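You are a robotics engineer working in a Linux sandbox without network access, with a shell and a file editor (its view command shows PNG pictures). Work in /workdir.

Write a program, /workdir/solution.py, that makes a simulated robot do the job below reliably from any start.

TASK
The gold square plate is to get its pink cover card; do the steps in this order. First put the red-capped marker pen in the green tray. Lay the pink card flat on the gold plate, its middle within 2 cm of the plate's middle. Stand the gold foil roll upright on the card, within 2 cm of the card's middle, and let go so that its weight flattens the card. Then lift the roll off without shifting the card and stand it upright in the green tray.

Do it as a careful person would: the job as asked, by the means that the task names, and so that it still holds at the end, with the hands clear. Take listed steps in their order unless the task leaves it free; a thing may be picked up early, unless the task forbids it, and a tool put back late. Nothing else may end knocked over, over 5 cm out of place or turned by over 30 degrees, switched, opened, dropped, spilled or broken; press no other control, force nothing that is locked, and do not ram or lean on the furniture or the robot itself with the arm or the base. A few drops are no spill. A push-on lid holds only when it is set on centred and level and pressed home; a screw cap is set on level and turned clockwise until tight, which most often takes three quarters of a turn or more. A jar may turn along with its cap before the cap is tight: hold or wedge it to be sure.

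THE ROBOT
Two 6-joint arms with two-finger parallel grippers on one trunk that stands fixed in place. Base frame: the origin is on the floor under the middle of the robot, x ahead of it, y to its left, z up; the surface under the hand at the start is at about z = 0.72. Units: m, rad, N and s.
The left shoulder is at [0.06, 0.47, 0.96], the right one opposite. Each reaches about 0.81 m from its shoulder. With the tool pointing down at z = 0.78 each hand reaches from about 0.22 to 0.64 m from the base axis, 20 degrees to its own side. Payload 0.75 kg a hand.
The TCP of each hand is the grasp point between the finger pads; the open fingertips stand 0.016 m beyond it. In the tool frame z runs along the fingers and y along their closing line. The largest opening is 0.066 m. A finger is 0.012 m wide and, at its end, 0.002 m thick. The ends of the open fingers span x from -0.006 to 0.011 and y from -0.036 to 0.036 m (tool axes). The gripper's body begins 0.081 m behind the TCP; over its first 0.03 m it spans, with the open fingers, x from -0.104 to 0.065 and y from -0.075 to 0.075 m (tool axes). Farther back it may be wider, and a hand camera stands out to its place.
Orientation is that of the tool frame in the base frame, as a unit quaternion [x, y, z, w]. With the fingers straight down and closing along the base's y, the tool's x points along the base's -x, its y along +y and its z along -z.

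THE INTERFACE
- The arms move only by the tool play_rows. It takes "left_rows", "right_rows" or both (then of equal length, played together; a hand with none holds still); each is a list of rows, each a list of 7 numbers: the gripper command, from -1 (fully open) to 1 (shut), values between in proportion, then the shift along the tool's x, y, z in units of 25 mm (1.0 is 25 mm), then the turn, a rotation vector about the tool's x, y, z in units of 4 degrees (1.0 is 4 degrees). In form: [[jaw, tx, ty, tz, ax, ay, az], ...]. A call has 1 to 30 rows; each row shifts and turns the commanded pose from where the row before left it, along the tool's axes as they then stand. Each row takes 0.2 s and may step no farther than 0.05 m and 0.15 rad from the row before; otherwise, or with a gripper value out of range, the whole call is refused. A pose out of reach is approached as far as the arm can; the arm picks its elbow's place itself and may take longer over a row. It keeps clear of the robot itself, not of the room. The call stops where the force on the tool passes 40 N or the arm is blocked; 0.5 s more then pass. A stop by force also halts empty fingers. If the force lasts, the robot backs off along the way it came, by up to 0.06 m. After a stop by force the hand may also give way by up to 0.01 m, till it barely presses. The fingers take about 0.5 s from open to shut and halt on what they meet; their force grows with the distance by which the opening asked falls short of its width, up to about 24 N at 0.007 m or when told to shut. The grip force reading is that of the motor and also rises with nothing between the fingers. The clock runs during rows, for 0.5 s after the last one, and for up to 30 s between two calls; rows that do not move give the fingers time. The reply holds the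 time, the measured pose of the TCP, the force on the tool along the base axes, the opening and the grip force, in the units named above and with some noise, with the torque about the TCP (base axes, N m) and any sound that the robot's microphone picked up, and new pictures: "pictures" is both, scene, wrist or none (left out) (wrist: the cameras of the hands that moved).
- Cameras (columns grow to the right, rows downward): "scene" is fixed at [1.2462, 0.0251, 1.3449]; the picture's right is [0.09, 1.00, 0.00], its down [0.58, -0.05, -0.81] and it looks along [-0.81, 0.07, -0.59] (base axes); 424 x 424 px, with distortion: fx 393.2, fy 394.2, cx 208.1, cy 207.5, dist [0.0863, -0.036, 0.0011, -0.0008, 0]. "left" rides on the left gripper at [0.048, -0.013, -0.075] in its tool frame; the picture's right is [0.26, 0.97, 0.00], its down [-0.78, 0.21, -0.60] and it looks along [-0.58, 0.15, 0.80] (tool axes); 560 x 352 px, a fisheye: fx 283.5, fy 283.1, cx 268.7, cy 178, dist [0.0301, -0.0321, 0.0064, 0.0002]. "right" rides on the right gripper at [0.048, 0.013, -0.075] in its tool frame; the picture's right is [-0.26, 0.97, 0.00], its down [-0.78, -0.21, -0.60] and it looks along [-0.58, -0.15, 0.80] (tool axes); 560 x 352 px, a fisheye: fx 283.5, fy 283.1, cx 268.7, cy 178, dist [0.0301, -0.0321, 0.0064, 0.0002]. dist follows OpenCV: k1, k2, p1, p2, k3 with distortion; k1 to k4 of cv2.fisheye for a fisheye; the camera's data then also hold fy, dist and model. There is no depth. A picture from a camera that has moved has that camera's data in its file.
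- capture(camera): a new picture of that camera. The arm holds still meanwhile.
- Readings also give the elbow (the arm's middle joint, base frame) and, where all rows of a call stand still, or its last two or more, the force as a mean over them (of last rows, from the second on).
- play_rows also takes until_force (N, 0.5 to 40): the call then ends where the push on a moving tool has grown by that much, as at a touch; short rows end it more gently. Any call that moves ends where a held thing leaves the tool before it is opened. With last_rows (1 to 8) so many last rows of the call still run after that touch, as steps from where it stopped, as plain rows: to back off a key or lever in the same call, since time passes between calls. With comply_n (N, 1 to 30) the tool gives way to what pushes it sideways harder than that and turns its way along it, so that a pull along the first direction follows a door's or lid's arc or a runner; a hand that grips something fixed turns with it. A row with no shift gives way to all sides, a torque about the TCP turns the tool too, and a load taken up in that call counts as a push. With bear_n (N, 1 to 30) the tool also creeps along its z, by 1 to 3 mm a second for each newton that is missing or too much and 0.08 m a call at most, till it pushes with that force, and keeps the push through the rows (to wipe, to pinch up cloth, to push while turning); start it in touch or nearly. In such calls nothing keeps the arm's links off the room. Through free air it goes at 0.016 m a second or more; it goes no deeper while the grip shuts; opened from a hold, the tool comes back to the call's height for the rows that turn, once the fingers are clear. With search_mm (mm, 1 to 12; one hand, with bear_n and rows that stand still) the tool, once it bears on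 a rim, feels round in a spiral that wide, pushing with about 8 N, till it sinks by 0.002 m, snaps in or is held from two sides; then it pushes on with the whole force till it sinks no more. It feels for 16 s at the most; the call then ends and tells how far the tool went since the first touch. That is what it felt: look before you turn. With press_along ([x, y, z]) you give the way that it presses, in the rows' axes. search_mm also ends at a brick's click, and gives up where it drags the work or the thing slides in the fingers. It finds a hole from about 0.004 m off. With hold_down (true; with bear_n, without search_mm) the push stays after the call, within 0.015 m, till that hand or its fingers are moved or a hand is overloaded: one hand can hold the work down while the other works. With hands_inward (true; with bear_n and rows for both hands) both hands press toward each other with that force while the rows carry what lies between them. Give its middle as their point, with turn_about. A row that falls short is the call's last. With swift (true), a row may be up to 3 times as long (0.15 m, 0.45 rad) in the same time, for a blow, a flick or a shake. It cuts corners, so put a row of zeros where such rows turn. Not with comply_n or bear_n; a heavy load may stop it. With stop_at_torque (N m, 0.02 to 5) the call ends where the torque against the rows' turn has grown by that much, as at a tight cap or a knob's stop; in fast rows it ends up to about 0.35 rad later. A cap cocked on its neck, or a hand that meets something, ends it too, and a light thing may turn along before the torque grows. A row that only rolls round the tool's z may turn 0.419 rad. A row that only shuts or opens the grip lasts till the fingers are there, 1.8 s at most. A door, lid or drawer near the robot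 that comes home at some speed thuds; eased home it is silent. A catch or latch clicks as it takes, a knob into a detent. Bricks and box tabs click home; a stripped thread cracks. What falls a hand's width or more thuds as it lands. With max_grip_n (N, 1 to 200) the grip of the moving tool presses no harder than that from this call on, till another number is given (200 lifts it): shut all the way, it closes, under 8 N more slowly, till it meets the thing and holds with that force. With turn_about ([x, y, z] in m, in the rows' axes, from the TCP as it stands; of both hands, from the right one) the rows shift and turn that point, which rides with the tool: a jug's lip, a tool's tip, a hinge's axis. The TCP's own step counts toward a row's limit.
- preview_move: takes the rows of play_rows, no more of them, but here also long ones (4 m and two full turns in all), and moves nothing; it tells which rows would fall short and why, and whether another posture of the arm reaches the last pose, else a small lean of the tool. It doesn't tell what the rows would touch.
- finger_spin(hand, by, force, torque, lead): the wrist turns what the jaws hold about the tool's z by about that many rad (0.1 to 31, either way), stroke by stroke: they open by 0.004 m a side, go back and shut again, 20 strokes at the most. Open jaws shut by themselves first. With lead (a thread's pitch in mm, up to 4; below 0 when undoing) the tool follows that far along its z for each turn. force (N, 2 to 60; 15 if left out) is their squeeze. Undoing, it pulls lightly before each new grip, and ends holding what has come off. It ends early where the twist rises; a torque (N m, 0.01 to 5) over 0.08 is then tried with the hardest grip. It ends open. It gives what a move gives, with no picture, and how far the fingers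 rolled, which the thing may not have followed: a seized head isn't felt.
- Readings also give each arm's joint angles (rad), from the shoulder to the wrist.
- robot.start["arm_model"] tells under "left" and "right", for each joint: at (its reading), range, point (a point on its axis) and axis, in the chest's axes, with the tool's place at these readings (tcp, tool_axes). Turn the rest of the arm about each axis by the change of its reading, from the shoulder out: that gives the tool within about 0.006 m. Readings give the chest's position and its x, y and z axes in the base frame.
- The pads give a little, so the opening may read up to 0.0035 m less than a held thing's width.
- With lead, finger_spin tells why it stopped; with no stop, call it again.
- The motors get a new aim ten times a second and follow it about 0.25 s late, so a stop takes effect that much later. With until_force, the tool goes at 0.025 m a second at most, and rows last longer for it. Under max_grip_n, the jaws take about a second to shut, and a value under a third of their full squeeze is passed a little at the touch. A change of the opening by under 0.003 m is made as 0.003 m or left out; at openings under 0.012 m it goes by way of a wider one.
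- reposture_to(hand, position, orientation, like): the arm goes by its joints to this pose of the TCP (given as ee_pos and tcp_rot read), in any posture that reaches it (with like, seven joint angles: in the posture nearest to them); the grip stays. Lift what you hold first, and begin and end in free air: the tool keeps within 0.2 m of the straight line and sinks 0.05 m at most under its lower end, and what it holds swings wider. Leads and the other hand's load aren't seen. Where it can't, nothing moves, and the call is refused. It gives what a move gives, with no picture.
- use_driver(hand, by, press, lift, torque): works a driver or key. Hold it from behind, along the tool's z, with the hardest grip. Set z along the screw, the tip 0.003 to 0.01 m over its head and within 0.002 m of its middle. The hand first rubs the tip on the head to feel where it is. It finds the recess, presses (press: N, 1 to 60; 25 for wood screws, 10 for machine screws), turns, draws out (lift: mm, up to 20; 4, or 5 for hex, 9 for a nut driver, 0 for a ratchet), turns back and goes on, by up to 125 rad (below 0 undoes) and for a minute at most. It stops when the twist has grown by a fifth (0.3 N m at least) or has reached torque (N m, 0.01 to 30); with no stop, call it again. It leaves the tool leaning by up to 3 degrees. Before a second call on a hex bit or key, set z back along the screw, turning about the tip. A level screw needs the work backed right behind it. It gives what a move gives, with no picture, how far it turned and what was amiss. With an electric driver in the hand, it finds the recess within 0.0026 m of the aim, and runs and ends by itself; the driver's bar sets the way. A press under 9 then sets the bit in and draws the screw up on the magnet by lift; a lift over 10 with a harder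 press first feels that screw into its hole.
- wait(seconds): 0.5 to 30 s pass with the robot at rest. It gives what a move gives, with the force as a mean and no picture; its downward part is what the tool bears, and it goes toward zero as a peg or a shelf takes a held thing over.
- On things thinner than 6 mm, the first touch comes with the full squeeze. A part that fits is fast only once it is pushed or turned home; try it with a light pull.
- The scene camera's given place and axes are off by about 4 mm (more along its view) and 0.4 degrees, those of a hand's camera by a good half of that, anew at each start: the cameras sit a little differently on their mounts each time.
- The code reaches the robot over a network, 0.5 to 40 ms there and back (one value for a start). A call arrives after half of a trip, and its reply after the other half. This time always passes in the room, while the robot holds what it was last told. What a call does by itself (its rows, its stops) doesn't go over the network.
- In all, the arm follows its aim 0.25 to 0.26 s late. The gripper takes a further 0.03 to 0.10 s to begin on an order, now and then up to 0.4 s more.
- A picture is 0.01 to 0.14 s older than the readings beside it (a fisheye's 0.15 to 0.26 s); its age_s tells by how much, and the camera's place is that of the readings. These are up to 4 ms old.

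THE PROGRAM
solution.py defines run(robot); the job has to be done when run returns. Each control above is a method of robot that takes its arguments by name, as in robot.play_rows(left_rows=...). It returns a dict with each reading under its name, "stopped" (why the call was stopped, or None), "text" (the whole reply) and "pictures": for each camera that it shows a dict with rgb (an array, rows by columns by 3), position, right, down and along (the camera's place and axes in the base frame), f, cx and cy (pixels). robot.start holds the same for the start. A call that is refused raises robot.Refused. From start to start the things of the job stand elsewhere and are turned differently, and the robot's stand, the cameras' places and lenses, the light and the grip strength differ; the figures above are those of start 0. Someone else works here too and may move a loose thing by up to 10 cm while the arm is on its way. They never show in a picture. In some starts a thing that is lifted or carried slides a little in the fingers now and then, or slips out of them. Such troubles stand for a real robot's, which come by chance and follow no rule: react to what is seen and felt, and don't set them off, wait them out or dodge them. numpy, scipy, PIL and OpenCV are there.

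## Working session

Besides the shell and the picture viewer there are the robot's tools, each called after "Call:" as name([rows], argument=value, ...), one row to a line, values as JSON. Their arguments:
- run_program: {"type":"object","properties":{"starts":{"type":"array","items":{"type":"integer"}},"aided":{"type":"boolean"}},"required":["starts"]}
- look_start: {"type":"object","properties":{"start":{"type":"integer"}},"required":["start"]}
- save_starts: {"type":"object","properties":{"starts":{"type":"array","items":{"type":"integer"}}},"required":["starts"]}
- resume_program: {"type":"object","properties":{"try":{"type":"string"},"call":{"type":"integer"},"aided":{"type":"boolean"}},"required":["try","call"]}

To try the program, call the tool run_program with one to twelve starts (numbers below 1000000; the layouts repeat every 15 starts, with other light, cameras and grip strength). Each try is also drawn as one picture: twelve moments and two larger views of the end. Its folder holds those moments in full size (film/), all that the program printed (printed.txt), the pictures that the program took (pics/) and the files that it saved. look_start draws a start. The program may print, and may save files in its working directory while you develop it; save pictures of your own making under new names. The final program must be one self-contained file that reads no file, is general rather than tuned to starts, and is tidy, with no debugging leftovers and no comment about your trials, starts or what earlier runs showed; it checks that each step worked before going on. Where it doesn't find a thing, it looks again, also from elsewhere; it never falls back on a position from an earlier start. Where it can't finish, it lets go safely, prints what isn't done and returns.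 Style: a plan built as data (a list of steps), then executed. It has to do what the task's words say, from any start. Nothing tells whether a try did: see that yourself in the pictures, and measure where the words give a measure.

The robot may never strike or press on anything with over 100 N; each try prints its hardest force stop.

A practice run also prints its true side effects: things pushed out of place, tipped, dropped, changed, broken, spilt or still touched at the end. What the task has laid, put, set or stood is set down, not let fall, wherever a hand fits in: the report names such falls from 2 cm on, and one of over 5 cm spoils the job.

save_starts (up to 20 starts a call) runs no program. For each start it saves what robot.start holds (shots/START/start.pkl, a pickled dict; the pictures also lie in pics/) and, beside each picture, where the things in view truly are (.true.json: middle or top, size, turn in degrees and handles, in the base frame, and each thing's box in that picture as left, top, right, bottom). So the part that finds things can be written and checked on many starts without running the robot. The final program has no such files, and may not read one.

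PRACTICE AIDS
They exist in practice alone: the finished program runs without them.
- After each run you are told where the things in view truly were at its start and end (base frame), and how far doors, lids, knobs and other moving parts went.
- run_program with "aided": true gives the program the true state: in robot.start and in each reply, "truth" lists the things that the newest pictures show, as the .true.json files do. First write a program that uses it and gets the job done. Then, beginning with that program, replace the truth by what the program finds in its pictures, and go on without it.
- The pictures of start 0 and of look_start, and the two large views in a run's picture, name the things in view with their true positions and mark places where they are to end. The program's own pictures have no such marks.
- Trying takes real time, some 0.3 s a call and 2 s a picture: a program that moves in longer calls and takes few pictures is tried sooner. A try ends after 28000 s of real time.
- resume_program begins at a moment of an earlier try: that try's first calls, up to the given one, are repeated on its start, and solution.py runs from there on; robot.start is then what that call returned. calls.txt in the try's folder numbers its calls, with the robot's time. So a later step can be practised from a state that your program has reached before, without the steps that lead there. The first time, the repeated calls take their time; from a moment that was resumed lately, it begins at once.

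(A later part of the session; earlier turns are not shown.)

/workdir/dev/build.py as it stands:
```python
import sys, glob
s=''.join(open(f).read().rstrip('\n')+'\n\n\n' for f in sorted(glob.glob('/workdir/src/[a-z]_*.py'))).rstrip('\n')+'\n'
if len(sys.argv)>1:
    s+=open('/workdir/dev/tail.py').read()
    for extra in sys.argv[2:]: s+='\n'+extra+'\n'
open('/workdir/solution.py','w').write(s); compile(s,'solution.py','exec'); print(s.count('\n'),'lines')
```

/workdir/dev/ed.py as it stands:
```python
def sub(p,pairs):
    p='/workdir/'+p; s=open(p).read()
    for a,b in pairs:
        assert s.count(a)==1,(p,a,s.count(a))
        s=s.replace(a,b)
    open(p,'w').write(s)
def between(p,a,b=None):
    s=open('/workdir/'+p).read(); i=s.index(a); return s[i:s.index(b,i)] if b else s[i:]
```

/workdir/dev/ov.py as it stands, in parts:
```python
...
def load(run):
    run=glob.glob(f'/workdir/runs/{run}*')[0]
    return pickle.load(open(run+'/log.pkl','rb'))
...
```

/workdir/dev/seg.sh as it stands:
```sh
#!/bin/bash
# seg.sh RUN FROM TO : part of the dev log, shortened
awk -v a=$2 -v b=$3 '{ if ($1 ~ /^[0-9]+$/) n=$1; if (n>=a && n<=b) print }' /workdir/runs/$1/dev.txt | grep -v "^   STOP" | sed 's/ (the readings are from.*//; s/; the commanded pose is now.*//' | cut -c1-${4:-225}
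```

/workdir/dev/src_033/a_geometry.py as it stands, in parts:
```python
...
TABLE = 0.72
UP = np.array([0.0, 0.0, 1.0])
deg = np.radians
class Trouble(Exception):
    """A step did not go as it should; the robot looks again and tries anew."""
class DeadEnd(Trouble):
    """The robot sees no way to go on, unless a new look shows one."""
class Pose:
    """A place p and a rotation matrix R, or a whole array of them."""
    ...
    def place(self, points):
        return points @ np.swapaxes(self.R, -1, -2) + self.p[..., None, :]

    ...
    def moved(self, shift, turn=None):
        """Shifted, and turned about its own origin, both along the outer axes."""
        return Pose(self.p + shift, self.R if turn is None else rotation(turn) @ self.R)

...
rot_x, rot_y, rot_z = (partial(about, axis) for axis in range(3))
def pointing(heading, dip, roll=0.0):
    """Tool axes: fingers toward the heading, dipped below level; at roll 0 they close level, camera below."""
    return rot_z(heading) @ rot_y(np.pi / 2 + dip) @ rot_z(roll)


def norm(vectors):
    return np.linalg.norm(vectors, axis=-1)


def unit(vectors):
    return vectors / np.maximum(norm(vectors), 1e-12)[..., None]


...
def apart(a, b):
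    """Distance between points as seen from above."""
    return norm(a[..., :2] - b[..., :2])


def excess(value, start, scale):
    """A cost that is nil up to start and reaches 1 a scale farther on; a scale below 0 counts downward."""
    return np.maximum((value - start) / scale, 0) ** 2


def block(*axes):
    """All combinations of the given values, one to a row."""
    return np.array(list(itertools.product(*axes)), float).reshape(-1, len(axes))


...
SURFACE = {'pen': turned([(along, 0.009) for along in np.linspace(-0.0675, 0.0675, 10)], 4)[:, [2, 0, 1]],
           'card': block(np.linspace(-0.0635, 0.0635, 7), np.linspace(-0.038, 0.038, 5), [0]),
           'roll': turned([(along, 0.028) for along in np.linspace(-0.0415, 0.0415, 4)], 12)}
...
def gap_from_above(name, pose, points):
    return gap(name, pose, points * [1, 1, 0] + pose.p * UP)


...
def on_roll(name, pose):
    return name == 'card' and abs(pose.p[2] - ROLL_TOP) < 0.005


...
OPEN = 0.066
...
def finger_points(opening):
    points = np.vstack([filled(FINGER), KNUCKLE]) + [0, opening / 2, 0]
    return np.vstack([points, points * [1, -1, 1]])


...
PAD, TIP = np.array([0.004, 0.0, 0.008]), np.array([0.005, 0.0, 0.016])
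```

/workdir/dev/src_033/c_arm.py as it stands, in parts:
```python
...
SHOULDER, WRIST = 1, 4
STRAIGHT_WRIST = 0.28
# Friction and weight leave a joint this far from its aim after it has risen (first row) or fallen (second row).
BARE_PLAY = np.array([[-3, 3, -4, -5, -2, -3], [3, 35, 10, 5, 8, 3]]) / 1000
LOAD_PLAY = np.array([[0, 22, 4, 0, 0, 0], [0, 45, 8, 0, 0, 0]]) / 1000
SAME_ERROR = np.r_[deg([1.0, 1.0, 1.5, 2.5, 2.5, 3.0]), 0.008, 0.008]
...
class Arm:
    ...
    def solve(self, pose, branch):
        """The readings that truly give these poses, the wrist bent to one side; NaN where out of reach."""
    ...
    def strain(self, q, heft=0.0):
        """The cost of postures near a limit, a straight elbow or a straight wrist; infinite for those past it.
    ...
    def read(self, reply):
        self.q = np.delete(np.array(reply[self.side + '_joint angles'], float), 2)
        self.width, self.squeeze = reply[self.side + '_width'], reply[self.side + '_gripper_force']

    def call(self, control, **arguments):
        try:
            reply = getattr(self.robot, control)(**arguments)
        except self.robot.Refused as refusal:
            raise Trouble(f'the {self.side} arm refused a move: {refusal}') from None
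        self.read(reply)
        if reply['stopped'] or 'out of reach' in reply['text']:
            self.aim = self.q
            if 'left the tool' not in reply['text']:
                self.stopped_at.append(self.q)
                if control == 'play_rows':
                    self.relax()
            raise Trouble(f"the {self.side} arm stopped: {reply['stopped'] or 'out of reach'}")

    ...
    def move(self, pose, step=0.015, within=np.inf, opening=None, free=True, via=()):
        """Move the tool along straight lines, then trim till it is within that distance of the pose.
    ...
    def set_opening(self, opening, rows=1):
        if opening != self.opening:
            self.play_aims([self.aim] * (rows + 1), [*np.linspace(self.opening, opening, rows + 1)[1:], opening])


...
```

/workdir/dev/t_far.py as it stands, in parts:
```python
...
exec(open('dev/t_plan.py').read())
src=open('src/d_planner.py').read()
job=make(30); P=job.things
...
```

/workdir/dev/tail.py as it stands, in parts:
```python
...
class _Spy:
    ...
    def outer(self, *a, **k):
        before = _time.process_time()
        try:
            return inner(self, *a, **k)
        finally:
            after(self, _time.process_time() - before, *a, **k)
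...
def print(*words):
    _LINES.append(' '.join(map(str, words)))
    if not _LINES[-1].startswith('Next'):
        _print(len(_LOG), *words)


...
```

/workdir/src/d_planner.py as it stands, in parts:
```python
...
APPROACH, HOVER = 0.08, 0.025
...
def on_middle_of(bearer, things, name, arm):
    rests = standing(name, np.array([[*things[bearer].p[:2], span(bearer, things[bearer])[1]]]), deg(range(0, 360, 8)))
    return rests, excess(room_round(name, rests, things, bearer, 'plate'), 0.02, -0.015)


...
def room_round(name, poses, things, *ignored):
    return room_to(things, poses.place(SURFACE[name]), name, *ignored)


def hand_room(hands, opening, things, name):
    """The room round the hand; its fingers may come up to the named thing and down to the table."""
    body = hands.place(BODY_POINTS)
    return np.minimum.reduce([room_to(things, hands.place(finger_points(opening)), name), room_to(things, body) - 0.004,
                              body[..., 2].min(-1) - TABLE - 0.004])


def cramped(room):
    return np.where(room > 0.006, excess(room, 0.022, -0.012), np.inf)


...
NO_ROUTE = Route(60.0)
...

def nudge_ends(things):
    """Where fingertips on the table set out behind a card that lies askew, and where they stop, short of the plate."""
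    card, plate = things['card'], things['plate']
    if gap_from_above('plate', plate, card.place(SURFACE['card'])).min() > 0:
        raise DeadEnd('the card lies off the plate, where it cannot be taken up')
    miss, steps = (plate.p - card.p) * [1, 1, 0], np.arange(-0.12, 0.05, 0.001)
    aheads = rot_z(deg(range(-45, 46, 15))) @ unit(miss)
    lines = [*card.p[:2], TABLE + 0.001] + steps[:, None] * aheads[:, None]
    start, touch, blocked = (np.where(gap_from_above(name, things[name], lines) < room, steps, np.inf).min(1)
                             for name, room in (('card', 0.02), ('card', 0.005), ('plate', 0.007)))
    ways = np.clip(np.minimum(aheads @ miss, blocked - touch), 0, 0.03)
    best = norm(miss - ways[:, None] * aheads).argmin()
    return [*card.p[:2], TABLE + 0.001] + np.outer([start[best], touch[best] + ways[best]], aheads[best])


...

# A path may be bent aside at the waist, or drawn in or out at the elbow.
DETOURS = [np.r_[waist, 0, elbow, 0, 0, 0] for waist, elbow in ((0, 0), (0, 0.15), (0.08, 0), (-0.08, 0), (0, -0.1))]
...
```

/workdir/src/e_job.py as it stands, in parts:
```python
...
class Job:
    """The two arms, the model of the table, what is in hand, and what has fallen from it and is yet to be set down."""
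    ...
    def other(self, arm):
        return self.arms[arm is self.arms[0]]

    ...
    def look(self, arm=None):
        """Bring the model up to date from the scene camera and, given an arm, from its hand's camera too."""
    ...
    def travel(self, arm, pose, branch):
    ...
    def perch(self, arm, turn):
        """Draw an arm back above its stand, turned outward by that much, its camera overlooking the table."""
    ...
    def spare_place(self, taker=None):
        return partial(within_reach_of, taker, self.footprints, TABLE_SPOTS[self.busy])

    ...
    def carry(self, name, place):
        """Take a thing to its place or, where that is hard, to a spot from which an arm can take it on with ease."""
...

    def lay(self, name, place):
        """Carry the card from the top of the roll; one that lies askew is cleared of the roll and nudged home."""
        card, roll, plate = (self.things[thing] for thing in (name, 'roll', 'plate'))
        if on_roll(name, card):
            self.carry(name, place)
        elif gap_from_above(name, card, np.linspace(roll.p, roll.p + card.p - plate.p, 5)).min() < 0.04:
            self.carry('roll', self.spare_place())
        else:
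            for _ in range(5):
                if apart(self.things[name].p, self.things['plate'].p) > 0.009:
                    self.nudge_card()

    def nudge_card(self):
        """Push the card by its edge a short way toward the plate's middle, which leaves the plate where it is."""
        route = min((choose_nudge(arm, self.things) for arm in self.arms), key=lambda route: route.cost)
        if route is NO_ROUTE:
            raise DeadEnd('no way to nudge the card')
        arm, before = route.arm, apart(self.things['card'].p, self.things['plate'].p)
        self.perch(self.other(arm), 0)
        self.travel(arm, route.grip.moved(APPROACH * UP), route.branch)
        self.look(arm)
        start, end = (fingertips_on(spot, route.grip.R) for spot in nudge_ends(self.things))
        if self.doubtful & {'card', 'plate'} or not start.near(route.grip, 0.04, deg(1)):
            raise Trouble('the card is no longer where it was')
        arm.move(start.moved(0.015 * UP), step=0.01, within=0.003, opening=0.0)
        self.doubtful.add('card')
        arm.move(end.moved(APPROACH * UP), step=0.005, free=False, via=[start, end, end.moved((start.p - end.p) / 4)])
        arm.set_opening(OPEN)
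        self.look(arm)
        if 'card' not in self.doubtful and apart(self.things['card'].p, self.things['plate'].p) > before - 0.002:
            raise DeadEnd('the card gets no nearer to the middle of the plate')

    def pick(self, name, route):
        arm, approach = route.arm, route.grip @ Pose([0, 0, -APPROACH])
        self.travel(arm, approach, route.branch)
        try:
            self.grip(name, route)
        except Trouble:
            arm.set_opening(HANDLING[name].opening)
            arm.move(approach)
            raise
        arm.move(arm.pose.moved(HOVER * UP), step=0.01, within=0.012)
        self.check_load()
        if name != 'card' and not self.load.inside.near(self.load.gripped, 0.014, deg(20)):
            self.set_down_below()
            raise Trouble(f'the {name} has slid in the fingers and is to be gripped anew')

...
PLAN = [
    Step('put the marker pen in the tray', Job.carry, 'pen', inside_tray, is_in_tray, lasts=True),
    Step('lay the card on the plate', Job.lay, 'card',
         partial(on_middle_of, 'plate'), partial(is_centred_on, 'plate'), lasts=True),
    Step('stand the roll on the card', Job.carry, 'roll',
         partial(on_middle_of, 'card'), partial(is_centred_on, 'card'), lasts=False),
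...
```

Call:
resume_program(try="033_start209", call=101, aided=true)

```text
start 209: the program ran to its end; ended at 158 s after 7 calls; force stops 0; side effects: foil roll tipped; lot card was dropped, not set down; foil roll was dropped, not set down; foil roll was let fall 4 cm into its place; picture: runs/035_start209/film.png
truly, at the start (base frame, m): marker pen middle [0.24, 0.511, 0.729], turned 132.0 degrees; tray middle [0.639, 0.467, 0.737], turned -7.0 degrees; lot card middle [0.28, 0.765, 0.804], turned -31.0 degrees; blanking plate middle [0.351, 0.536, 0.724], turned 67.0 degrees; foil roll middle [0.28, 0.765, 0.761], turned -31.0 degrees
truly, at the end (base frame, m): marker pen middle [0.622, 0.467, 0.733], turned 38.0 degrees; tray middle [0.637, 0.466, 0.737], turned -8.0 degrees; lot card middle [0.427, 0.485, 0.726], turned -70.0 degrees; blanking plate middle [0.351, 0.533, 0.724], turned 67.0 degrees; foil roll middle [0.346, 0.655, 0.748], turned -4.0 degrees; dusty plate middle [0.486, 0.698, 0.724], turned -135.0 degrees
2 no way to nudge the card
3 no way to nudge the card
4 no way to nudge the card
5 no way to nudge the card
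5 Not done: lay the card on the plate; stand the roll on the card; stand the roll in the tray
```

```bash
cd /workdir && python3 - <<'E'
exec(open('dev/ed.py').read())
sub('src/d_planner.py',[(between('src/d_planner.py','def nudge_ends','# A path may be bent'),'''def nudge_ends(things, ahead):
    """For a push on the card's edge in that direction: where the fingertips set out and stop, and what it gains."""
    card, plate = things['card'], things['plate']
    foot, miss, steps = [*card.p[:2], TABLE + 0.001], (plate.p - card.p) * [1, 1, 0], np.arange(-0.12, 0.05, 0.001)
    start, touch, blocked = (steps[gap_from_above(name, things[name], foot + np.outer(steps, ahead)) < room].min(
        initial=1.0) for name, room in (('card', 0.016), ('card', 0.005), ('plate', 0.007)))
    way = np.clip(min(ahead @ miss, blocked - touch), 0, 0.03)
    return foot + np.outer([start, touch + way], ahead), norm(miss) - norm(miss - way * ahead)


def fingertips_on(spot, R):
    """The hand, turned so, with its shut fingertips standing on a spot."""
    hands = Pose(spot - R @ TIP, R)
    return hands.moved((spot[2] - hands.place(finger_points(0.0))[..., 2].min(-1))[..., None] * UP)


Nudge = namedtuple('Nudge', 'cost arm start ahead')


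def plan_nudge(arm, things, aside):
    """The best way for this arm to push the card toward the plate's middle, aiming past it by that angle."""
    ahead = rot_z(aside) @ unit((things['plate'].p - things['card'].p) * [1, 1, 0])
    ends, gain = nudge_ends(things, ahead)
    heading, dip, spin = block(deg(range(0, 360, 15)), deg([90, 75, 60, 50, 40]), (0, np.pi)).T
    R, others = pointing(heading, dip, spin), {name: pose for name, pose in things.items() if name != 'card'}
    ways = [fingertips_on(spot + lift * UP, R) for spot in ends for lift in (0, APPROACH)]
    postures = np.array([arm.solve(way, 1) for way in ways])
    costs = (arm.strain(postures).max(0) + 1e3 * (np.ptp(postures, axis=0).max(1) > 1) + excess(dip, deg(80), -deg(25))
             + cramped(np.min([hand_room(way, 0.0, others, 'plate') for way in ways], 0)))
    return Nudge(costs.min() + 0.1 / max(gain - 0.002, 1e-6), arm, ways[0][costs.argmin()], ahead)


''')])
sub('src/e_job.py',[(between('src/e_job.py','    def lay(self','    def pick(self'),'''    def lay(self, name, place):
        """Carry the card from the top of the roll; one that lies askew is cleared of the roll and nudged home."""
        card, roll, plate = (self.things[thing] for thing in (name, 'roll', 'plate'))
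        if on_roll(name, card):
            self.carry(name, place)
        elif gap_from_above('plate', plate, card.place(SURFACE[name])).min() > 0:
            raise DeadEnd('the card lies off the plate, where it cannot be taken up')
        elif gap_from_above(name, card, np.linspace(roll.p, roll.p + card.p - plate.p, 5)).min() < 0.04:
            self.carry('roll', self.spare_place())
        else:
            while self.card_miss() > 0.01:
                self.nudge_card()

    def card_miss(self):
        if self.doubtful & {'card', 'plate'}:
            raise Trouble('the card or the plate is no longer where it was')
        return apart(self.things['card'].p, self.things['plate'].p)

    def nudge_card(self):
        """Push the card a short way by its edge; pressing on its face would drag the light plate along."""
        nudge = min((plan_nudge(arm, self.things, aside) for arm in self.arms for aside in deg(range(-60, 61, 15))),
                    key=lambda nudge: nudge.cost)
        if nudge.cost > NO_ROUTE.cost:
            raise DeadEnd('no way to nudge the card')
        arm = nudge.arm
        self.perch(self.other(arm), 0)
        self.travel(arm, nudge.start.moved(APPROACH * UP), 1)
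        self.look(arm)
        before = self.card_miss()
        start, end = (fingertips_on(spot, nudge.start.R) for spot in nudge_ends(self.things, nudge.ahead)[0])
        if apart(start.p, nudge.start.p) > 0.02:
            raise Trouble('the card is no longer where it was')
        arm.set_opening(0.0)
        arm.move(start.moved(0.015 * UP), step=0.01, within=0.003)
        self.doubtful.add('card')
        back = end.moved(-0.01 * nudge.ahead)
        arm.move(back.moved(APPROACH * UP), step=0.005, free=False, via=[start, end, back.moved(0.003 * UP)])
        arm.set_opening(OPEN)
        self.look(arm)
        if self.card_miss() > before - 0.002:
            raise DeadEnd('the card gets no nearer to the middle of the plate')

''')])
E
python3 dev/build.py dev "$(python3 dev/seed.py 033_start209 101 1)"
```

```text
1769 lines
```

Call:
resume_program(try="033_start209", call=101, aided=true)

```text
start 209: the program ran to its end; ended at 426 s after 160 calls; force stops 0; side effects: none; picture: runs/036_start209/film.png
truly, at the start (base frame, m): marker pen middle [0.24, 0.511, 0.729], turned 132.0 degrees; tray middle [0.639, 0.467, 0.737], turned -7.0 degrees; lot card middle [0.28, 0.765, 0.804], turned -31.0 degrees; blanking plate middle [0.351, 0.536, 0.724], turned 67.0 degrees; foil roll middle [0.28, 0.765, 0.761], turned -31.0 degrees
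truly, at the end (base frame, m): marker pen middle [0.622, 0.467, 0.733], turned 38.0 degrees; tray middle [0.637, 0.466, 0.737], turned -8.0 degrees; lot card middle [0.348, 0.533, 0.73], turned -89.0 degrees; blanking plate middle [0.342, 0.536, 0.724], turned 71.0 degrees; foil roll middle [0.688, 0.439, 0.765], turned -82.0 degrees; dusty plate middle [0.486, 0.698, 0.724], turned -135.0 degrees
70 the roll is no longer where it was
125 the roll has slid in the fingers and is to be gripped anew
158 The job is done.
```

```bash
cd /workdir && dev/seg.sh 036_start209 0 72 200; cat > dev/cards.py <<'E'
import pickle, sys, glob, numpy as np
for run in sys.argv[1:]:
    D=pickle.load(open(run+'/log.pkl','rb')); last=None; T={}
    print(run)
    for i,l in enumerate(D['log'],1):
        for t in l['reply'].get('truth') or []: T[t['name']]=t
        if 'lot card' in T and 'blanking plate' in T:
            c,p=T['lot card'],T['blanking plate']; now=np.r_[c['centre'],p['centre']]
            if c['centre'][2]<0.74 and (last is None or np.abs(now-last).max()>0.0015):
                print('  ',i,'card',c['centre'],c['yaw'],c['tilt'],'plate',p['centre'],p['yaw'],'miss %.0f'%(1e3*np.hypot(*(now[:2]-now[3:5])))); last=now
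E
python3 dev/cards.py runs/036_start209
```

```text
    1   0.0 look 0.2s tray[6,6,1] card[4,-1,-5] roll[9,1,0] pen[6,5,0] plate[10,6,1]
    2   0.0 look 0.2s tray[6,6,1] card[3,-1,-5] roll[8,1,0] pen[6,4,0] plate[10,6,1]
Next: lay the card on the plate
    3 164.0 travel 0.0s left to [480. 428. 816.] dip 75 err [0.  1.  0.6] [-0.  -0.6  0.3] q [-0.03, 0.46, 1.8, 0.34, 0.9, 1.34] w 65.8
    5 164.0 look 0.8s tray[7,5,1] card[7,3,-5] roll[8,0,0] pen[6,5,0] plate[10,6,1] | left off [ 3.4  4.1 -3.2] [ 2.7 -3.3 -6. ] loc [-0.2  0.3 -1.1]
    6 166.2 jaw 0 -> 0.0/22.8
    7 168.7 move left to [484. 430. 751.] err [ 0.  -0.2  0.7] [ 0.1 -0.   0.1] w 0.0/23.1 play [-4. -0. 32. 18.]
    9 178.6 move left to [465. 456. 816.] err [1.9 1.1 1. ] [ 0.3 -0.3 -0.2] w 0.0/23.0 play [-4. -0. 32. 18.]
   12 180.0 look 1.0s tray[7,5,1] card[7,3,2] roll[9,1,0] pen[7,6,0] plate[10,6,1] | left off [ 2.8  6.7 -3.7] [ 2.2 -3.3 -6.1] loc [-0.   0.8 -1.2]
   13 184.5 travel 0.0s left to [487. 506. 817.] dip 90 err [-0.5  2.  -0.4] [-0.1 -0.   0.1] q [-0.09, 0.48, 1.74, 0.04, 0.96, 1.31] w 65.7
   15 184.5 look 0.5s tray[6,5,1] card[7,4,2] roll[8,1,0] pen[7,6,0] plate[10,3,0] | left off [ 5.5  6.6 -1.4] [ 1.6 -2.2 -6.6] loc [ 0.3  1.1 -0.9]
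   16 186.3 jaw 0 -> 0.0/22.6
   17 188.9 move left to [487. 508. 752.] err [-1.6  0.2 -0.2] [0.1 0.2 0.1] w 0.0/22.8 play [-5.  3. 31. 21.]
   19 198.8 move left to [454. 513. 817.] err [ 1.9 -2.4  1.9] [ 0.1 -0.3 -0.3] w 0.0/22.4 play [-5.  3. 31. 21.]
   22 200.1 look 0.4s tray[6,6,1] card[7,4,1] roll[8,-3,0] pen[7,5,0] plate[10,3,0] | left off [ 6.2  7.1 -2.3] [ 2.  -2.1 -6.8] loc [ 0.5  1.3 -1.5]
   23 206.3 travel 0.0s left to [471. 480. 817.] dip 90 err [ 1.6 -1.6  0.3] [-0.1 -0.2  0.3] q [-0.02, 0.43, 1.82, 0.04, 0.93, 0.07] w 65.7
   25 206.3 look 0.7s tray[6,4,1] card[7,5,1] roll[8,2,0] pen[6,6,0] plate[10,3,0] | left off [ 8.9  5.4 -2.9] [ 1.8 -2.  -6.4] loc [ 1.8  0.2 -1.4]
   26 208.3 jaw 0 -> 0.0/22.4
   27 210.8 move left to [471. 481. 752.] err [-0.3  0.4  0.4] [ 0.3  0.3 -0.3] w 0.0/21.6 play [-3. -1. 32. 16.]
   29 220.9 move left to [440. 498. 817.] err [ 0.4 -1.5  1.6] [-0.  -0.1 -0.3] w 0.0/22.8 play [-3. -1. 32. 16.]
   32 222.3 look 0.3s tray[7,4,1] card[7,5,1] roll[8,2,0] pen[7,6,0] plate[14,1,0] | left off [10.2  5.2 -2.2] [ 2.  -1.8 -6.5] loc [ 2.5 -0.2 -0.9]
   33 225.7 travel 0.0s left to [467. 489. 816.] dip 75 err [-0.5 -2.  -0.5] [-0.2 -0.2 -0.1] q [-0.04, 0.56, 1.63, 0.04, 1.25, 0.04] w 65.8
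   35 225.7 look 0.6s tray[7,4,1] card[9,5,1] roll[9,2,0] pen[7,6,0] plate[14,1,0] | left off [ 9.9  6.3 -4.1] [ 1.4 -1.9 -6. ] loc [ 2.  -0.1 -0.8]
   36 227.6 jaw 0 -> 0.0/22.8
   37 230.1 move left to [470. 488. 751.] err [1.6 0.2 1.2] [-0.3 -0.3  0. ] w 0.0/22.7 play [-6. -0. 31. 17.]
   39 240.2 move left to [440. 503. 816.] err [-0.1 -0.6 -0. ] [-0.  0. -0.] w 0.0/22.9 play [-6. -0. 31. 17.]
   42 241.5 look 0.5s tray[7,4,1] card[9,5,0] roll[9,5,0] pen[7,6,0] plate[10,6,1] | left off [ 9.5  6.8 -3.1] [ 1.9 -1.6 -6.4] loc [ 1.6 -0.   0.1]
   43 244.7 travel 0.0s left to [458. 499. 816.] dip 75 err [-1.8  0.1  0.1] [ 0.1  0.4 -0.2] q [-0.08, 0.53, 1.67, 0.04, 1.24, 0.0] w 66.0
   45 244.7 look 0.4s tray[7,4,1] card[9,4,0] roll[8,4,0] pen[7,6,0] plate[10,6,1] | left off [ 9.7  5.4 -3.7] [ 2.  -1.6 -6.3] loc [ 1.7 -0.9 -0.3]
   46 246.4 jaw 0 -> 0.0/22.5
   47 249.0 move left to [458. 498. 751.] err [ 0.2  0.5 -1.1] [-0.1  0.2  0.1] w 0.0/22.4 play [-3.  1. 32. 20.]
   49 258.9 move left to [427. 511. 816.] err [ 2.4 -1.   1. ] [ 0.1 -0.9 -0. ] w 0.0/22.6 play [-3.  1. 32. 20.]
   52 260.2 look 0.6s tray[7,4,1] card[9,3,0] roll[8,4,0] pen[7,6,0] plate[10,6,1] | left off [ 8.9  5.1 -3.5] [ 2.1 -1.5 -6.3] loc [ 1.  -1.4 -0.3]
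   53 263.4 travel 0.0s left to [435. 496. 816.] dip 75 err [0.6 0.1 1.3] [ 0.  -0.7 -0. ] q [-0.08, 0.47, 1.78, 0.04, 1.17, 0.0] w 65.7
   55 263.4 look 0.7s tray[7,3,1] card[9,3,0] roll[8,4,0] pen[6,5,0] plate[10,6,1] | left off [ 8.9  4.9 -3.8] [ 2.1 -1.6 -6.2] loc [ 0.9 -1.4 -0.5]
   56 265.4 jaw 0 -> 0.0/23.2
   58 268.7 move left to [434. 495. 751.] err [ 1.5 -0.2 -1.4] [-0.  -0.2  0. ] w 0.0/22.6 play [-4. -4. 35. 15.]
   60 277.9 move left to [415. 508. 816.] err [-1.3 -1.2  1.6] [-0.1  0.3 -0.1] w 0.0/22.4 play [-4. -4. 35. 15.]
   63 279.3 look 0.6s tray[7,4,1] card[10,5,0] roll[9,5,0] pen[7,7,0] plate[10,6,1] | left off [ 9.8  6.  -3.3] [ 2.2 -1.7 -6.4] loc [ 1.7 -0.8  0. ]
   64 283.0 travel 0.0s left to [ 310.  470. 1000.] dip 90 err [-5.2 -2.4  4.4] [-0.2 -0.9  0.3] q [-0.01, -0.39, 2.14, 0.07, 1.4, 0.07] w 65.7
   65 283.0 look 0.2s tray[6,6,1] card[8,3,0] roll[9,2,0] pen[6,5,0] plate[10,6,1]
Next: stand the roll on the card
   67 292.5 travel 0.1s left to [374. 715. 818.] dip 49 err [-1.1  0.1 -0.1] [-0.2 -0.2 -0.1] q [-0.83, 0.79, 1.35, 0.35, 1.71, -2.45] w 65.7
   69 292.5 look 0.5s tray[7,6,1] card[9,2,0] roll![9,2,0] pen[6,5,0] plate[9,6,1] | left off [ 2.9  5.2 -3.5] [ 1.9 -1.5 -5. ] loc [-0.  -0.7  3.1]
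   70 294.0 move left to [374. 715. 818.] err [-1.3  2.7 -2.5] [-0.1 -0.4  0.2] w 65.7/0.1 play [-1.  5. 36. 22.]
the roll is no longer where it was
   72 302.9 travel 0.0s left to [ 310.  470. 1000.] dip 90 err [-0.9 -0.4  7.4] [ 0.1 -1.1  0.2] q [0.0, -0.37, 2.13, 0.04, 1.39, 0.1] w 65.7
runs/036_start209
   1 card [0.427, 0.485, 0.726] -70.0 5 plate [0.351, 0.533, 0.724] 67.0 miss 90
   8 card [0.413, 0.509, 0.728] -64.0 6 plate [0.351, 0.533, 0.724] 67.0 miss 66
   18 card [0.396, 0.51, 0.729] -77.0 8 plate [0.351, 0.533, 0.724] 67.0 miss 51
   28 card [0.39, 0.513, 0.729] -76.0 8 plate [0.346, 0.535, 0.724] 68.0 miss 49
   38 card [0.38, 0.52, 0.73] -79.0 0 plate [0.342, 0.536, 0.724] 71.0 miss 41
   48 card [0.359, 0.529, 0.73] -85.0 0 plate [0.342, 0.536, 0.724] 71.0 miss 18
   59 card [0.348, 0.533, 0.73] -89.0 0 plate [0.342, 0.536, 0.724] 71.0 miss 7
```

```bash
cd /workdir && cat > dev/askew.txt <<'E'
_init2, _A = Job.__init__, {}
def _seeded2(self, robot):
    _init2(self, robot)
    rng = np.random.default_rng(int(robot.start['pictures']['scene']['rgb'].sum()))
    _A['off'] = rot_z(rng.uniform(0, 6.283)) @ [rng.uniform(0.02, 0.06), 0, 0]
    print('HARNESS offset', _A['off'] * 1000)
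def _askew(things, name, arm):
    rests, costs = on_middle_of('plate', things, name, arm)
    rests = rests.moved(_A['off'])
    return rests, excess(room_round(name, rests, things, 'plate'), 0.02, -0.005)
PLAN[1] = PLAN[1]._replace(place=_askew)
del PLAN[2:]
Job.__init__ = _seeded2
E
python3 dev/build.py dev "$(cat dev/askew.txt)"
```

```text
1773 lines
```

Call:
run_program(starts=[220,221,222,223,224,225,226,227,228,229,230,231], aided=true)

```text
start 220: the program ran to its end; ended at 146 s after 93 calls; force stops 0; side effects: none; picture: runs/037_start220/film.png
truly, at the start (base frame, m): marker pen middle [0.405, -0.099, 0.729], turned 60.0 degrees; tray middle [0.643, -0.22, 0.737], turned 0.0 degrees; lot card middle [0.735, 0.286, 0.804], turned 166.0 degrees; blanking plate middle [0.526, 0.122, 0.724], turned -126.0 degrees; foil roll middle [0.735, 0.286, 0.761], turned 166.0 degrees
truly, at the end (base frame, m): marker pen middle [0.609, -0.219, 0.733], turned 44.0 degrees; tray middle [0.643, -0.22, 0.737], turned 0.0 degrees; lot card middle [0.519, 0.118, 0.73], turned 137.0 degrees; blanking plate middle [0.526, 0.122, 0.724], turned -126.0 degrees; foil roll middle [0.735, 0.286, 0.761], turned 166.0 degrees
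0 HARNESS offset [-29.6 -17.5   0. ]
93 The job is done.

start 221: the program ran to its end; ended at 220 s after 131 calls; force stops 0; side effects: none; picture: runs/037_start221/film.png
truly, at the start (base frame, m): marker pen middle [0.36, 0.281, 0.729], turned 80.0 degrees; tray middle [0.449, -0.201, 0.737], turned 6.0 degrees; lot card middle [0.647, 0.26, 0.804], turned -63.0 degrees; blanking plate middle [0.536, 0.241, 0.724], turned 91.0 degrees; foil roll middle [0.647, 0.26, 0.761], turned -63.0 degrees; dusty plate middle [0.689, 0.15, 0.724], turned 180.0 degrees
truly, at the end (base frame, m): marker pen middle [0.461, -0.183, 0.733], turned -9.0 degrees; tray middle [0.449, -0.201, 0.737], turned 6.0 degrees; lot card middle [0.534, 0.237, 0.73], turned -74.0 degrees; blanking plate middle [0.537, 0.242, 0.724], turned 90.0 degrees; foil roll middle [0.647, 0.26, 0.761], turned -63.0 degrees
0 HARNESS offset [-39.6 -13.9   0. ]
131 The job is done.

start 222: the program ran to its end; ended at 181 s after 114 calls; force stops 0; side effects: none; picture: runs/037_start222/film.png
truly, at the start (base frame, m): marker pen middle [0.258, 0.036, 0.729], turned 125.0 degrees; tray middle [0.59, 0.027, 0.737], turned 90.0 degrees; lot card middle [0.328, 0.281, 0.804], turned 59.0 degrees; blanking plate middle [0.347, 0.103, 0.724], turned 84.0 degrees; foil roll middle [0.328, 0.281, 0.761], turned 59.0 degrees; dusty plate middle [0.536, 0.313, 0.724], turned -135.0 degrees
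truly, at the end (base frame, m): marker pen middle [0.59, 0.083, 0.733], turned -151.0 degrees; tray middle [0.586, 0.032, 0.737], turned 90.0 degrees; lot card middle [0.35, 0.103, 0.73], turned 52.0 degrees; blanking plate middle [0.347, 0.103, 0.724], turned 84.0 degrees; foil roll middle [0.328, 0.281, 0.761], turned 59.0 degrees; dusty plate middle [0.536, 0.313, 0.724], turned -135.0 degrees
0 HARNESS offset [32.3 15.7  0. ]
29 the pen is no longer where it was
114 The job is done.

start 223: the program ran to its end; ended at 197 s after 125 calls; force stops 0; side effects: none; picture: runs/037_start223/film.png
truly, at the start (base frame, m): marker pen middle [0.452, 0.122, 0.729], turned -59.0 degrees; tray middle [0.538, -0.172, 0.737], turned 9.0 degrees; lot card middle [0.699, 0.213, 0.804], turned 156.0 degrees; blanking plate middle [0.605, 0.073, 0.724], turned -29.0 degrees; foil roll middle [0.699, 0.213, 0.761], turned 156.0 degrees
truly, at the end (base frame, m): marker pen middle [0.554, -0.152, 0.733], turned -6.0 degrees; tray middle [0.538, -0.172, 0.737], turned 9.0 degrees; lot card middle [0.599, 0.074, 0.73], turned 119.0 degrees; blanking plate middle [0.605, 0.073, 0.724], turned -29.0 degrees; foil roll middle [0.699, 0.213, 0.761], turned 156.0 degrees
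0 HARNESS offset [-39.5   3.3   0. ]
125 The job is done.

start 224: the program ran to its end; ended at 137 s after 87 calls; force stops 0; side effects: none; picture: runs/037_start224/film.png
truly, at the start (base frame, m): marker pen middle [0.24, 0.511, 0.729], turned 132.0 degrees; tray middle [0.639, 0.467, 0.737], turned -7.0 degrees; lot card middle [0.28, 0.765, 0.804], turned -31.0 degrees; blanking plate middle [0.351, 0.536, 0.724], turned 67.0 degrees; foil roll middle [0.28, 0.765, 0.761], turned -31.0 degrees
truly, at the end (base frame, m): marker pen middle [0.604, 0.472, 0.733], turned -52.0 degrees; tray middle [0.636, 0.467, 0.737], turned -7.0 degrees; lot card middle [0.357, 0.541, 0.73], turned -61.0 degrees; blanking plate middle [0.351, 0.536, 0.724], turned 67.0 degrees; foil roll middle [0.28, 0.765, 0.761], turned -31.0 degrees; dusty plate middle [0.486, 0.698, 0.724], turned -135.0 degrees
0 HARNESS offset [34.1 19.3  0. ]
87 The job is done.

start 225: the program ran to its end; ended at 173 s after 101 calls; force stops 0; side effects: none; picture: runs/037_start225/film.png
truly, at the start (base frame, m): marker pen middle [0.412, 0.123, 0.729], turned -124.0 degrees; tray middle [0.675, -0.142, 0.737], turned 137.0 degrees; lot card middle [0.684, 0.324, 0.804], turned -85.0 degrees; blanking plate middle [0.612, 0.085, 0.724], turned 34.0 degrees; foil roll middle [0.684, 0.324, 0.761], turned -85.0 degrees
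truly, at the end (base frame, m): marker pen middle [0.652, -0.114, 0.733], turned -162.0 degrees; tray middle [0.675, -0.142, 0.737], turned 137.0 degrees; lot card middle [0.61, 0.088, 0.73], turned -104.0 degrees; blanking plate middle [0.612, 0.085, 0.724], turned 34.0 degrees; foil roll middle [0.684, 0.324, 0.761], turned -85.0 degrees
0 HARNESS offset [-21.1  28.1   0. ]
101 The job is done.

start 226: the program ran to its end; ended at 194 s after 107 calls; force stops 0; side effects: none; picture: runs/037_start226/film.png
truly, at the start (base frame, m): marker pen middle [0.362, 0.117, 0.729], turned -68.0 degrees; tray middle [0.471, -0.122, 0.737], turned -7.0 degrees; lot card middle [0.638, 0.27, 0.804], turned 158.0 degrees; blanking plate middle [0.488, 0.234, 0.724], turned -63.0 degrees; foil roll middle [0.638, 0.27, 0.761], turned 158.0 degrees; dusty plate middle [0.674, 0.15, 0.724], turned -180.0 degrees
truly, at the end (base frame, m): marker pen middle [0.488, -0.103, 0.733], turned -25.0 degrees; tray middle [0.471, -0.122, 0.737], turned -7.0 degrees; lot card middle [0.489, 0.24, 0.73], turned 111.0 degrees; blanking plate middle [0.488, 0.234, 0.724], turned -63.0 degrees; foil roll middle [0.638, 0.27, 0.761], turned 158.0 degrees
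0 HARNESS offset [58.  14.5  0. ]
107 The job is done.

start 227: the program ran to its end; ended at 128 s after 77 calls; force stops 0; side effects: none; picture: runs/037_start227/film.png
truly, at the start (base frame, m): marker pen middle [0.404, -0.026, 0.729], turned 108.0 degrees; tray middle [0.614, -0.218, 0.737], turned 94.0 degrees; lot card middle [0.369, 0.222, 0.804], turned 66.0 degrees; blanking plate middle [0.581, 0.085, 0.724], turned 60.0 degrees; foil roll middle [0.369, 0.222, 0.761], turned 66.0 degrees; dusty plate middle [0.69, 0.158, 0.724], turned -135.0 degrees
truly, at the end (base frame, m): marker pen middle [0.596, -0.221, 0.733], turned 78.0 degrees; tray middle [0.614, -0.219, 0.737], turned 93.0 degrees; lot card middle [0.602, 0.062, 0.73], turned 106.0 degrees; blanking plate middle [0.581, 0.085, 0.724], turned 60.0 degrees; foil roll middle [0.369, 0.222, 0.761], turned 66.0 degrees
0 HARNESS offset [ 16.2 -25.4   0. ]
73 the card gets no nearer to the middle of the plate
75 no way to nudge the card
76 no way to nudge the card
77 no way to nudge the card
77 Not done: lay the card on the plate

start 228: the program ran to its end; ended at 160 s after 93 calls; force stops 0; side effects: none; picture: runs/037_start228/film.png
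truly, at the start (base frame, m): marker pen middle [0.432, 0.061, 0.729], turned -77.0 degrees; tray middle [0.618, -0.148, 0.737], turned -70.0 degrees; lot card middle [0.652, 0.302, 0.804], turned -34.0 degrees; blanking plate middle [0.58, 0.181, 0.724], turned 118.0 degrees; foil roll middle [0.652, 0.302, 0.761], turned -34.0 degrees
truly, at the end (base frame, m): marker pen middle [0.631, -0.177, 0.733], turned -114.0 degrees; tray middle [0.617, -0.149, 0.737], turned -70.0 degrees; lot card middle [0.581, 0.178, 0.73], turned -42.0 degrees; blanking plate middle [0.58, 0.181, 0.724], turned 118.0 degrees; foil roll middle [0.652, 0.302, 0.761], turned -34.0 degrees
0 HARNESS offset [-35.6  43.1   0. ]
93 The job is done.

start 229: the program ran to its end; ended at 194 s after 115 calls; force stops 0; side effects: none; picture: runs/037_start229/film.png
truly, at the start (base frame, m): marker pen middle [0.552, 0.132, 0.729], turned 28.0 degrees; tray middle [0.451, -0.213, 0.737], turned -1.0 degrees; lot card middle [0.728, 0.325, 0.804], turned -121.0 degrees; blanking plate middle [0.545, -0.017, 0.724], turned 89.0 degrees; foil roll middle [0.728, 0.325, 0.761], turned -121.0 degrees
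truly, at the end (base frame, m): marker pen middle [0.479, -0.196, 0.733], turned -15.0 degrees; tray middle [0.451, -0.213, 0.737], turned -1.0 degrees; lot card middle [0.539, -0.014, 0.73], turned -176.0 degrees; blanking plate middle [0.545, -0.017, 0.724], turned 89.0 degrees; foil roll middle [0.728, 0.325, 0.761], turned -121.0 degrees
0 HARNESS offset [-29.   -0.2   0. ]
115 The job is done.

start 230: the program ran to its end; ended at 222 s after 135 calls; force stops 0; side effects: none; picture: runs/037_start230/film.png
truly, at the start (base frame, m): marker pen middle [0.506, 0.268, 0.729], turned -133.0 degrees; tray middle [0.601, -0.199, 0.737], turned -34.0 degrees; lot card middle [0.596, 0.418, 0.804], turned 143.0 degrees; blanking plate middle [0.491, 0.129, 0.724], turned 31.0 degrees; foil roll middle [0.596, 0.418, 0.761], turned 143.0 degrees
truly, at the end (base frame, m): marker pen middle [0.569, -0.177, 0.734], turned -172.0 degrees; tray middle [0.6, -0.199, 0.737], turned -34.0 degrees; lot card middle [0.49, 0.134, 0.73], turned 122.0 degrees; blanking plate middle [0.49, 0.131, 0.724], turned 31.0 degrees; foil roll middle [0.596, 0.418, 0.761], turned 143.0 degrees
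0 HARNESS offset [ 40.2 -19.2   0. ]
135 The job is done.

start 231: the program ran to its end; ended at 146 s after 88 calls; force stops 0; side effects: none; picture: runs/037_start231/film.png
truly, at the start (base frame, m): marker pen middle [0.408, -0.048, 0.729], turned -113.0 degrees; tray middle [0.518, -0.307, 0.737], turned -97.0 degrees; lot card middle [0.67, 0.182, 0.804], turned -66.0 degrees; blanking plate middle [0.531, 0.067, 0.724], turned -131.0 degrees; foil roll middle [0.67, 0.182, 0.761], turned -66.0 degrees
truly, at the end (base frame, m): marker pen middle [0.5, -0.287, 0.733], turned -112.0 degrees; tray middle [0.518, -0.307, 0.737], turned -97.0 degrees; lot card middle [0.536, 0.063, 0.73], turned -83.0 degrees; blanking plate middle [0.531, 0.067, 0.724], turned -131.0 degrees; foil roll middle [0.67, 0.182, 0.761], turned -66.0 degrees
0 HARNESS offset [ -4.1 -24.1   0. ]
88 The job is done.
```

```bash
cd /workdir && dev/seg.sh 037_start227 52 80 200; python3 dev/cards.py runs/037_start2{21,22,23,27,29,30}
```

```text
   52  77.6 travel 0.0s left to [581. 108. 801.] dip 26 err [ 1.2  1.3 -0.6] [0.2 0.3 0.4] q [0.37, 1.0, 1.23, 1.51, 0.82, -0.55] w 1.3
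   54  77.6 look 1.6s tray[-8,-3,1] card![-8,-3,0] roll[-10,-3,1] plate[-8,-2,1] pen[-8,-3,0] | left off [-8.8 -2.5  2.1] [-1.8  3.2  1.6] loc [ 0.4 -0.6  0.3] | slid [ 0.4 -0.7  1.4] [ 0.3 -0.   0.1]
   55  80.5 move left to [582. 108. 788.] err [-0.7  0.  -0.8] [-0.1  0.1 -0.1] w 1.3/33.1 play [ 4. -8. 34.  5.]
   56  82.1 move left to [582. 108. 776.] err [-0.9  0.3  0.2] [ 0.2 -0.  -0.3] w 1.3/33.2 play [ 4. -8. 34.  5.]
   58  87.4 move left to [567. 172. 776.] err [-1.1  0.9 -5.7] [ 0.   0.4 -0. ] w 65.9/0.0 play [ 7. -8. 44.  6.]
   60  87.4 look 0.6s tray[-8,-3,1] card[-8,-3,0] roll[-10,-3,1] plate[-9,-2,1] pen[-8,-3,0] | left off [-7.2 -3.3  1.2] [-2.   3.1  1.8] loc [ 1.  -0.9 -0.5]
   62  96.2 travel 0.0s left to [ 310.  470. 1000.] dip 90 err [-1.8  0.4  5.1] [-0.1 -1.4 -0. ] q [-0.0, -0.34, 2.11, -0.01, 1.34, -0.07] w 65.9
   63  96.2 look 0.1s tray[-8,-3,1] card[-9,-3,0] roll[-10,-3,1] plate[-9,-2,1] pen[-8,-3,0]
Next: lay the card on the plate
   64 103.9 travel 0.0s left to [547. -16. 819.] dip 50 err [ 1.1  2.1 -2.6] [0.7 0.1 0.2] q [0.83, 1.01, 0.89, -0.37, 0.6, 0.46] w 65.9
   66 103.9 look 0.4s tray[-9,-2,1] card[-9,-3,0] roll[-9,-5,1] plate[-9,-2,1] pen[-9,-4,0] | left off [-9.  -2.   0.5] [-2.8  1.5  3.5] loc [ 0.6 -0.4  0.4]
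   67 105.7 jaw 0 -> 0.0/25.6
   68 108.3 move left to [548. -15. 754.] err [0.5 0.5 0.2] [0.1 0.1 0.2] w 0.0/25.4 play [ 8. -8. 35. -1.]
   70 117.5 move left to [558.   6. 819.] err [ -1.    3.6 -12.7] [ 0.9  0.9 -0.2] w 0.0/25.4 play [ 8. -8. 35. -1.]
   73 118.9 look 0.3s tray[-9,-2,1] card[-8,-2,0] roll[-10,-4,1] plate[-9,-2,1] pen[-8,-3,0] | left off [-8.8 -1.6  0.4] [-2.8  1.4  3.5] loc [ 0.7 -0.   0.2]
the card gets no nearer to the middle of the plate
   74 125.6 travel 0.0s left to [ 310.  470. 1000.] dip 90 err [0.8 0.3 2.6] [-0.2 -0.7 -0.3] q [-0.0, -0.32, 2.1, -0.01, 1.34, -0.08] w 65.9
   75 125.6 look 0.1s tray[-8,-3,1] card[-9,-2,0] roll[-10,-3,1] plate[-9,-2,1] pen[-8,-3,0]
Next: lay the card on the plate
no way to nudge the card
   76 125.6 look 0.1s tray[-8,-3,1] card[-9,-2,0] roll[-10,-3,1] plate[-9,-2,1] pen[-8,-3,0]
Next: lay the card on the plate
no way to nudge the card
   77 125.6 look 0.1s tray[-8,-3,1] card[-9,-2,0] roll[-10,-3,1] plate[-9,-2,1] pen[-8,-3,0]
Next: lay the card on the plate
no way to nudge the card
Not done: lay the card on the plate
runs/037_start221
   96 card [0.5, 0.224, 0.734] -70.0 9 plate [0.536, 0.241, 0.724] 91.0 miss 40
   97 card [0.5, 0.224, 0.73] -71.0 0 plate [0.536, 0.241, 0.724] 91.0 miss 40
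   112 card [0.53, 0.231, 0.73] -76.0 0 plate [0.537, 0.241, 0.724] 91.0 miss 12
   124 card [0.534, 0.237, 0.73] -74.0 0 plate [0.537, 0.242, 0.724] 90.0 miss 6
runs/037_start222
   87 card [0.382, 0.119, 0.73] 55.0 0 plate [0.347, 0.103, 0.724] 84.0 miss 38
   98 card [0.357, 0.107, 0.73] 53.0 0 plate [0.347, 0.103, 0.724] 84.0 miss 11
   108 card [0.35, 0.103, 0.73] 52.0 0 plate [0.347, 0.103, 0.724] 84.0 miss 3
runs/037_start223
   95 card [0.566, 0.075, 0.73] 132.0 0 plate [0.605, 0.073, 0.724] -29.0 miss 39
   108 card [0.588, 0.074, 0.73] 124.0 0 plate [0.605, 0.073, 0.724] -29.0 miss 17
   118 card [0.599, 0.074, 0.73] 119.0 0 plate [0.605, 0.073, 0.724] -29.0 miss 6
runs/037_start227
   57 card [0.599, 0.059, 0.734] 103.0 11 plate [0.581, 0.085, 0.724] 60.0 miss 32
   58 card [0.599, 0.059, 0.73] 103.0 0 plate [0.581, 0.085, 0.724] 60.0 miss 32
   69 card [0.602, 0.062, 0.73] 106.0 0 plate [0.581, 0.085, 0.724] 60.0 miss 31
runs/037_start229
   95 card [0.517, -0.007, 0.73] -173.0 0 plate [0.545, -0.017, 0.724] 89.0 miss 30
   108 card [0.539, -0.014, 0.73] -176.0 0 plate [0.545, -0.017, 0.724] 89.0 miss 7
runs/037_start230
   101 card [0.531, 0.11, 0.732] 123.0 11 plate [0.491, 0.129, 0.724] 31.0 miss 44
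   102 card [0.531, 0.111, 0.73] 123.0 0 plate [0.491, 0.129, 0.724] 31.0 miss 44
   116 card [0.508, 0.108, 0.73] 123.0 0 plate [0.491, 0.129, 0.724] 31.0 miss 27
   128 card [0.49, 0.134, 0.73] 122.0 0 plate [0.49, 0.131, 0.724] 31.0 miss 3
```

```bash
cd /workdir && python3 - <<'E'
exec(open('dev/ed.py').read())
sub('src/e_job.py',[('by its edge; pressing on its face would drag the light plate along.','by its edge, which puts no load on the plate, and see that it has come nearer.')])
sub('src/c_arm.py',[('''            raise Trouble(f"the {self.side} arm stopped: {reply['stopped'] or 'out of reach'}")''','''            kind = DeadEnd if len(self.stopped_at) > STOPS else Trouble
            raise kind(f"the {self.side} arm stopped: {reply['stopped'] or 'out of reach'}")'''),
('STRAIGHT_WRIST = 0.28\n','STRAIGHT_WRIST = 0.28\n# An arm that has been stopped more often than this is taken to have no way on.\nSTOPS = 4\n')])
E
awk 'length>120{print FILENAME": "FNR}' src/*; python3 dev/build.py dev "_DROP='pen'" "$(sed 's/skip=int(rng.integers(0, 2))/skip=0/; s/rng.uniform(0.25, 0.85)/rng.uniform(0.5, 0.95)/' dev/drop.txt)"
```

```text
1789 lines
```

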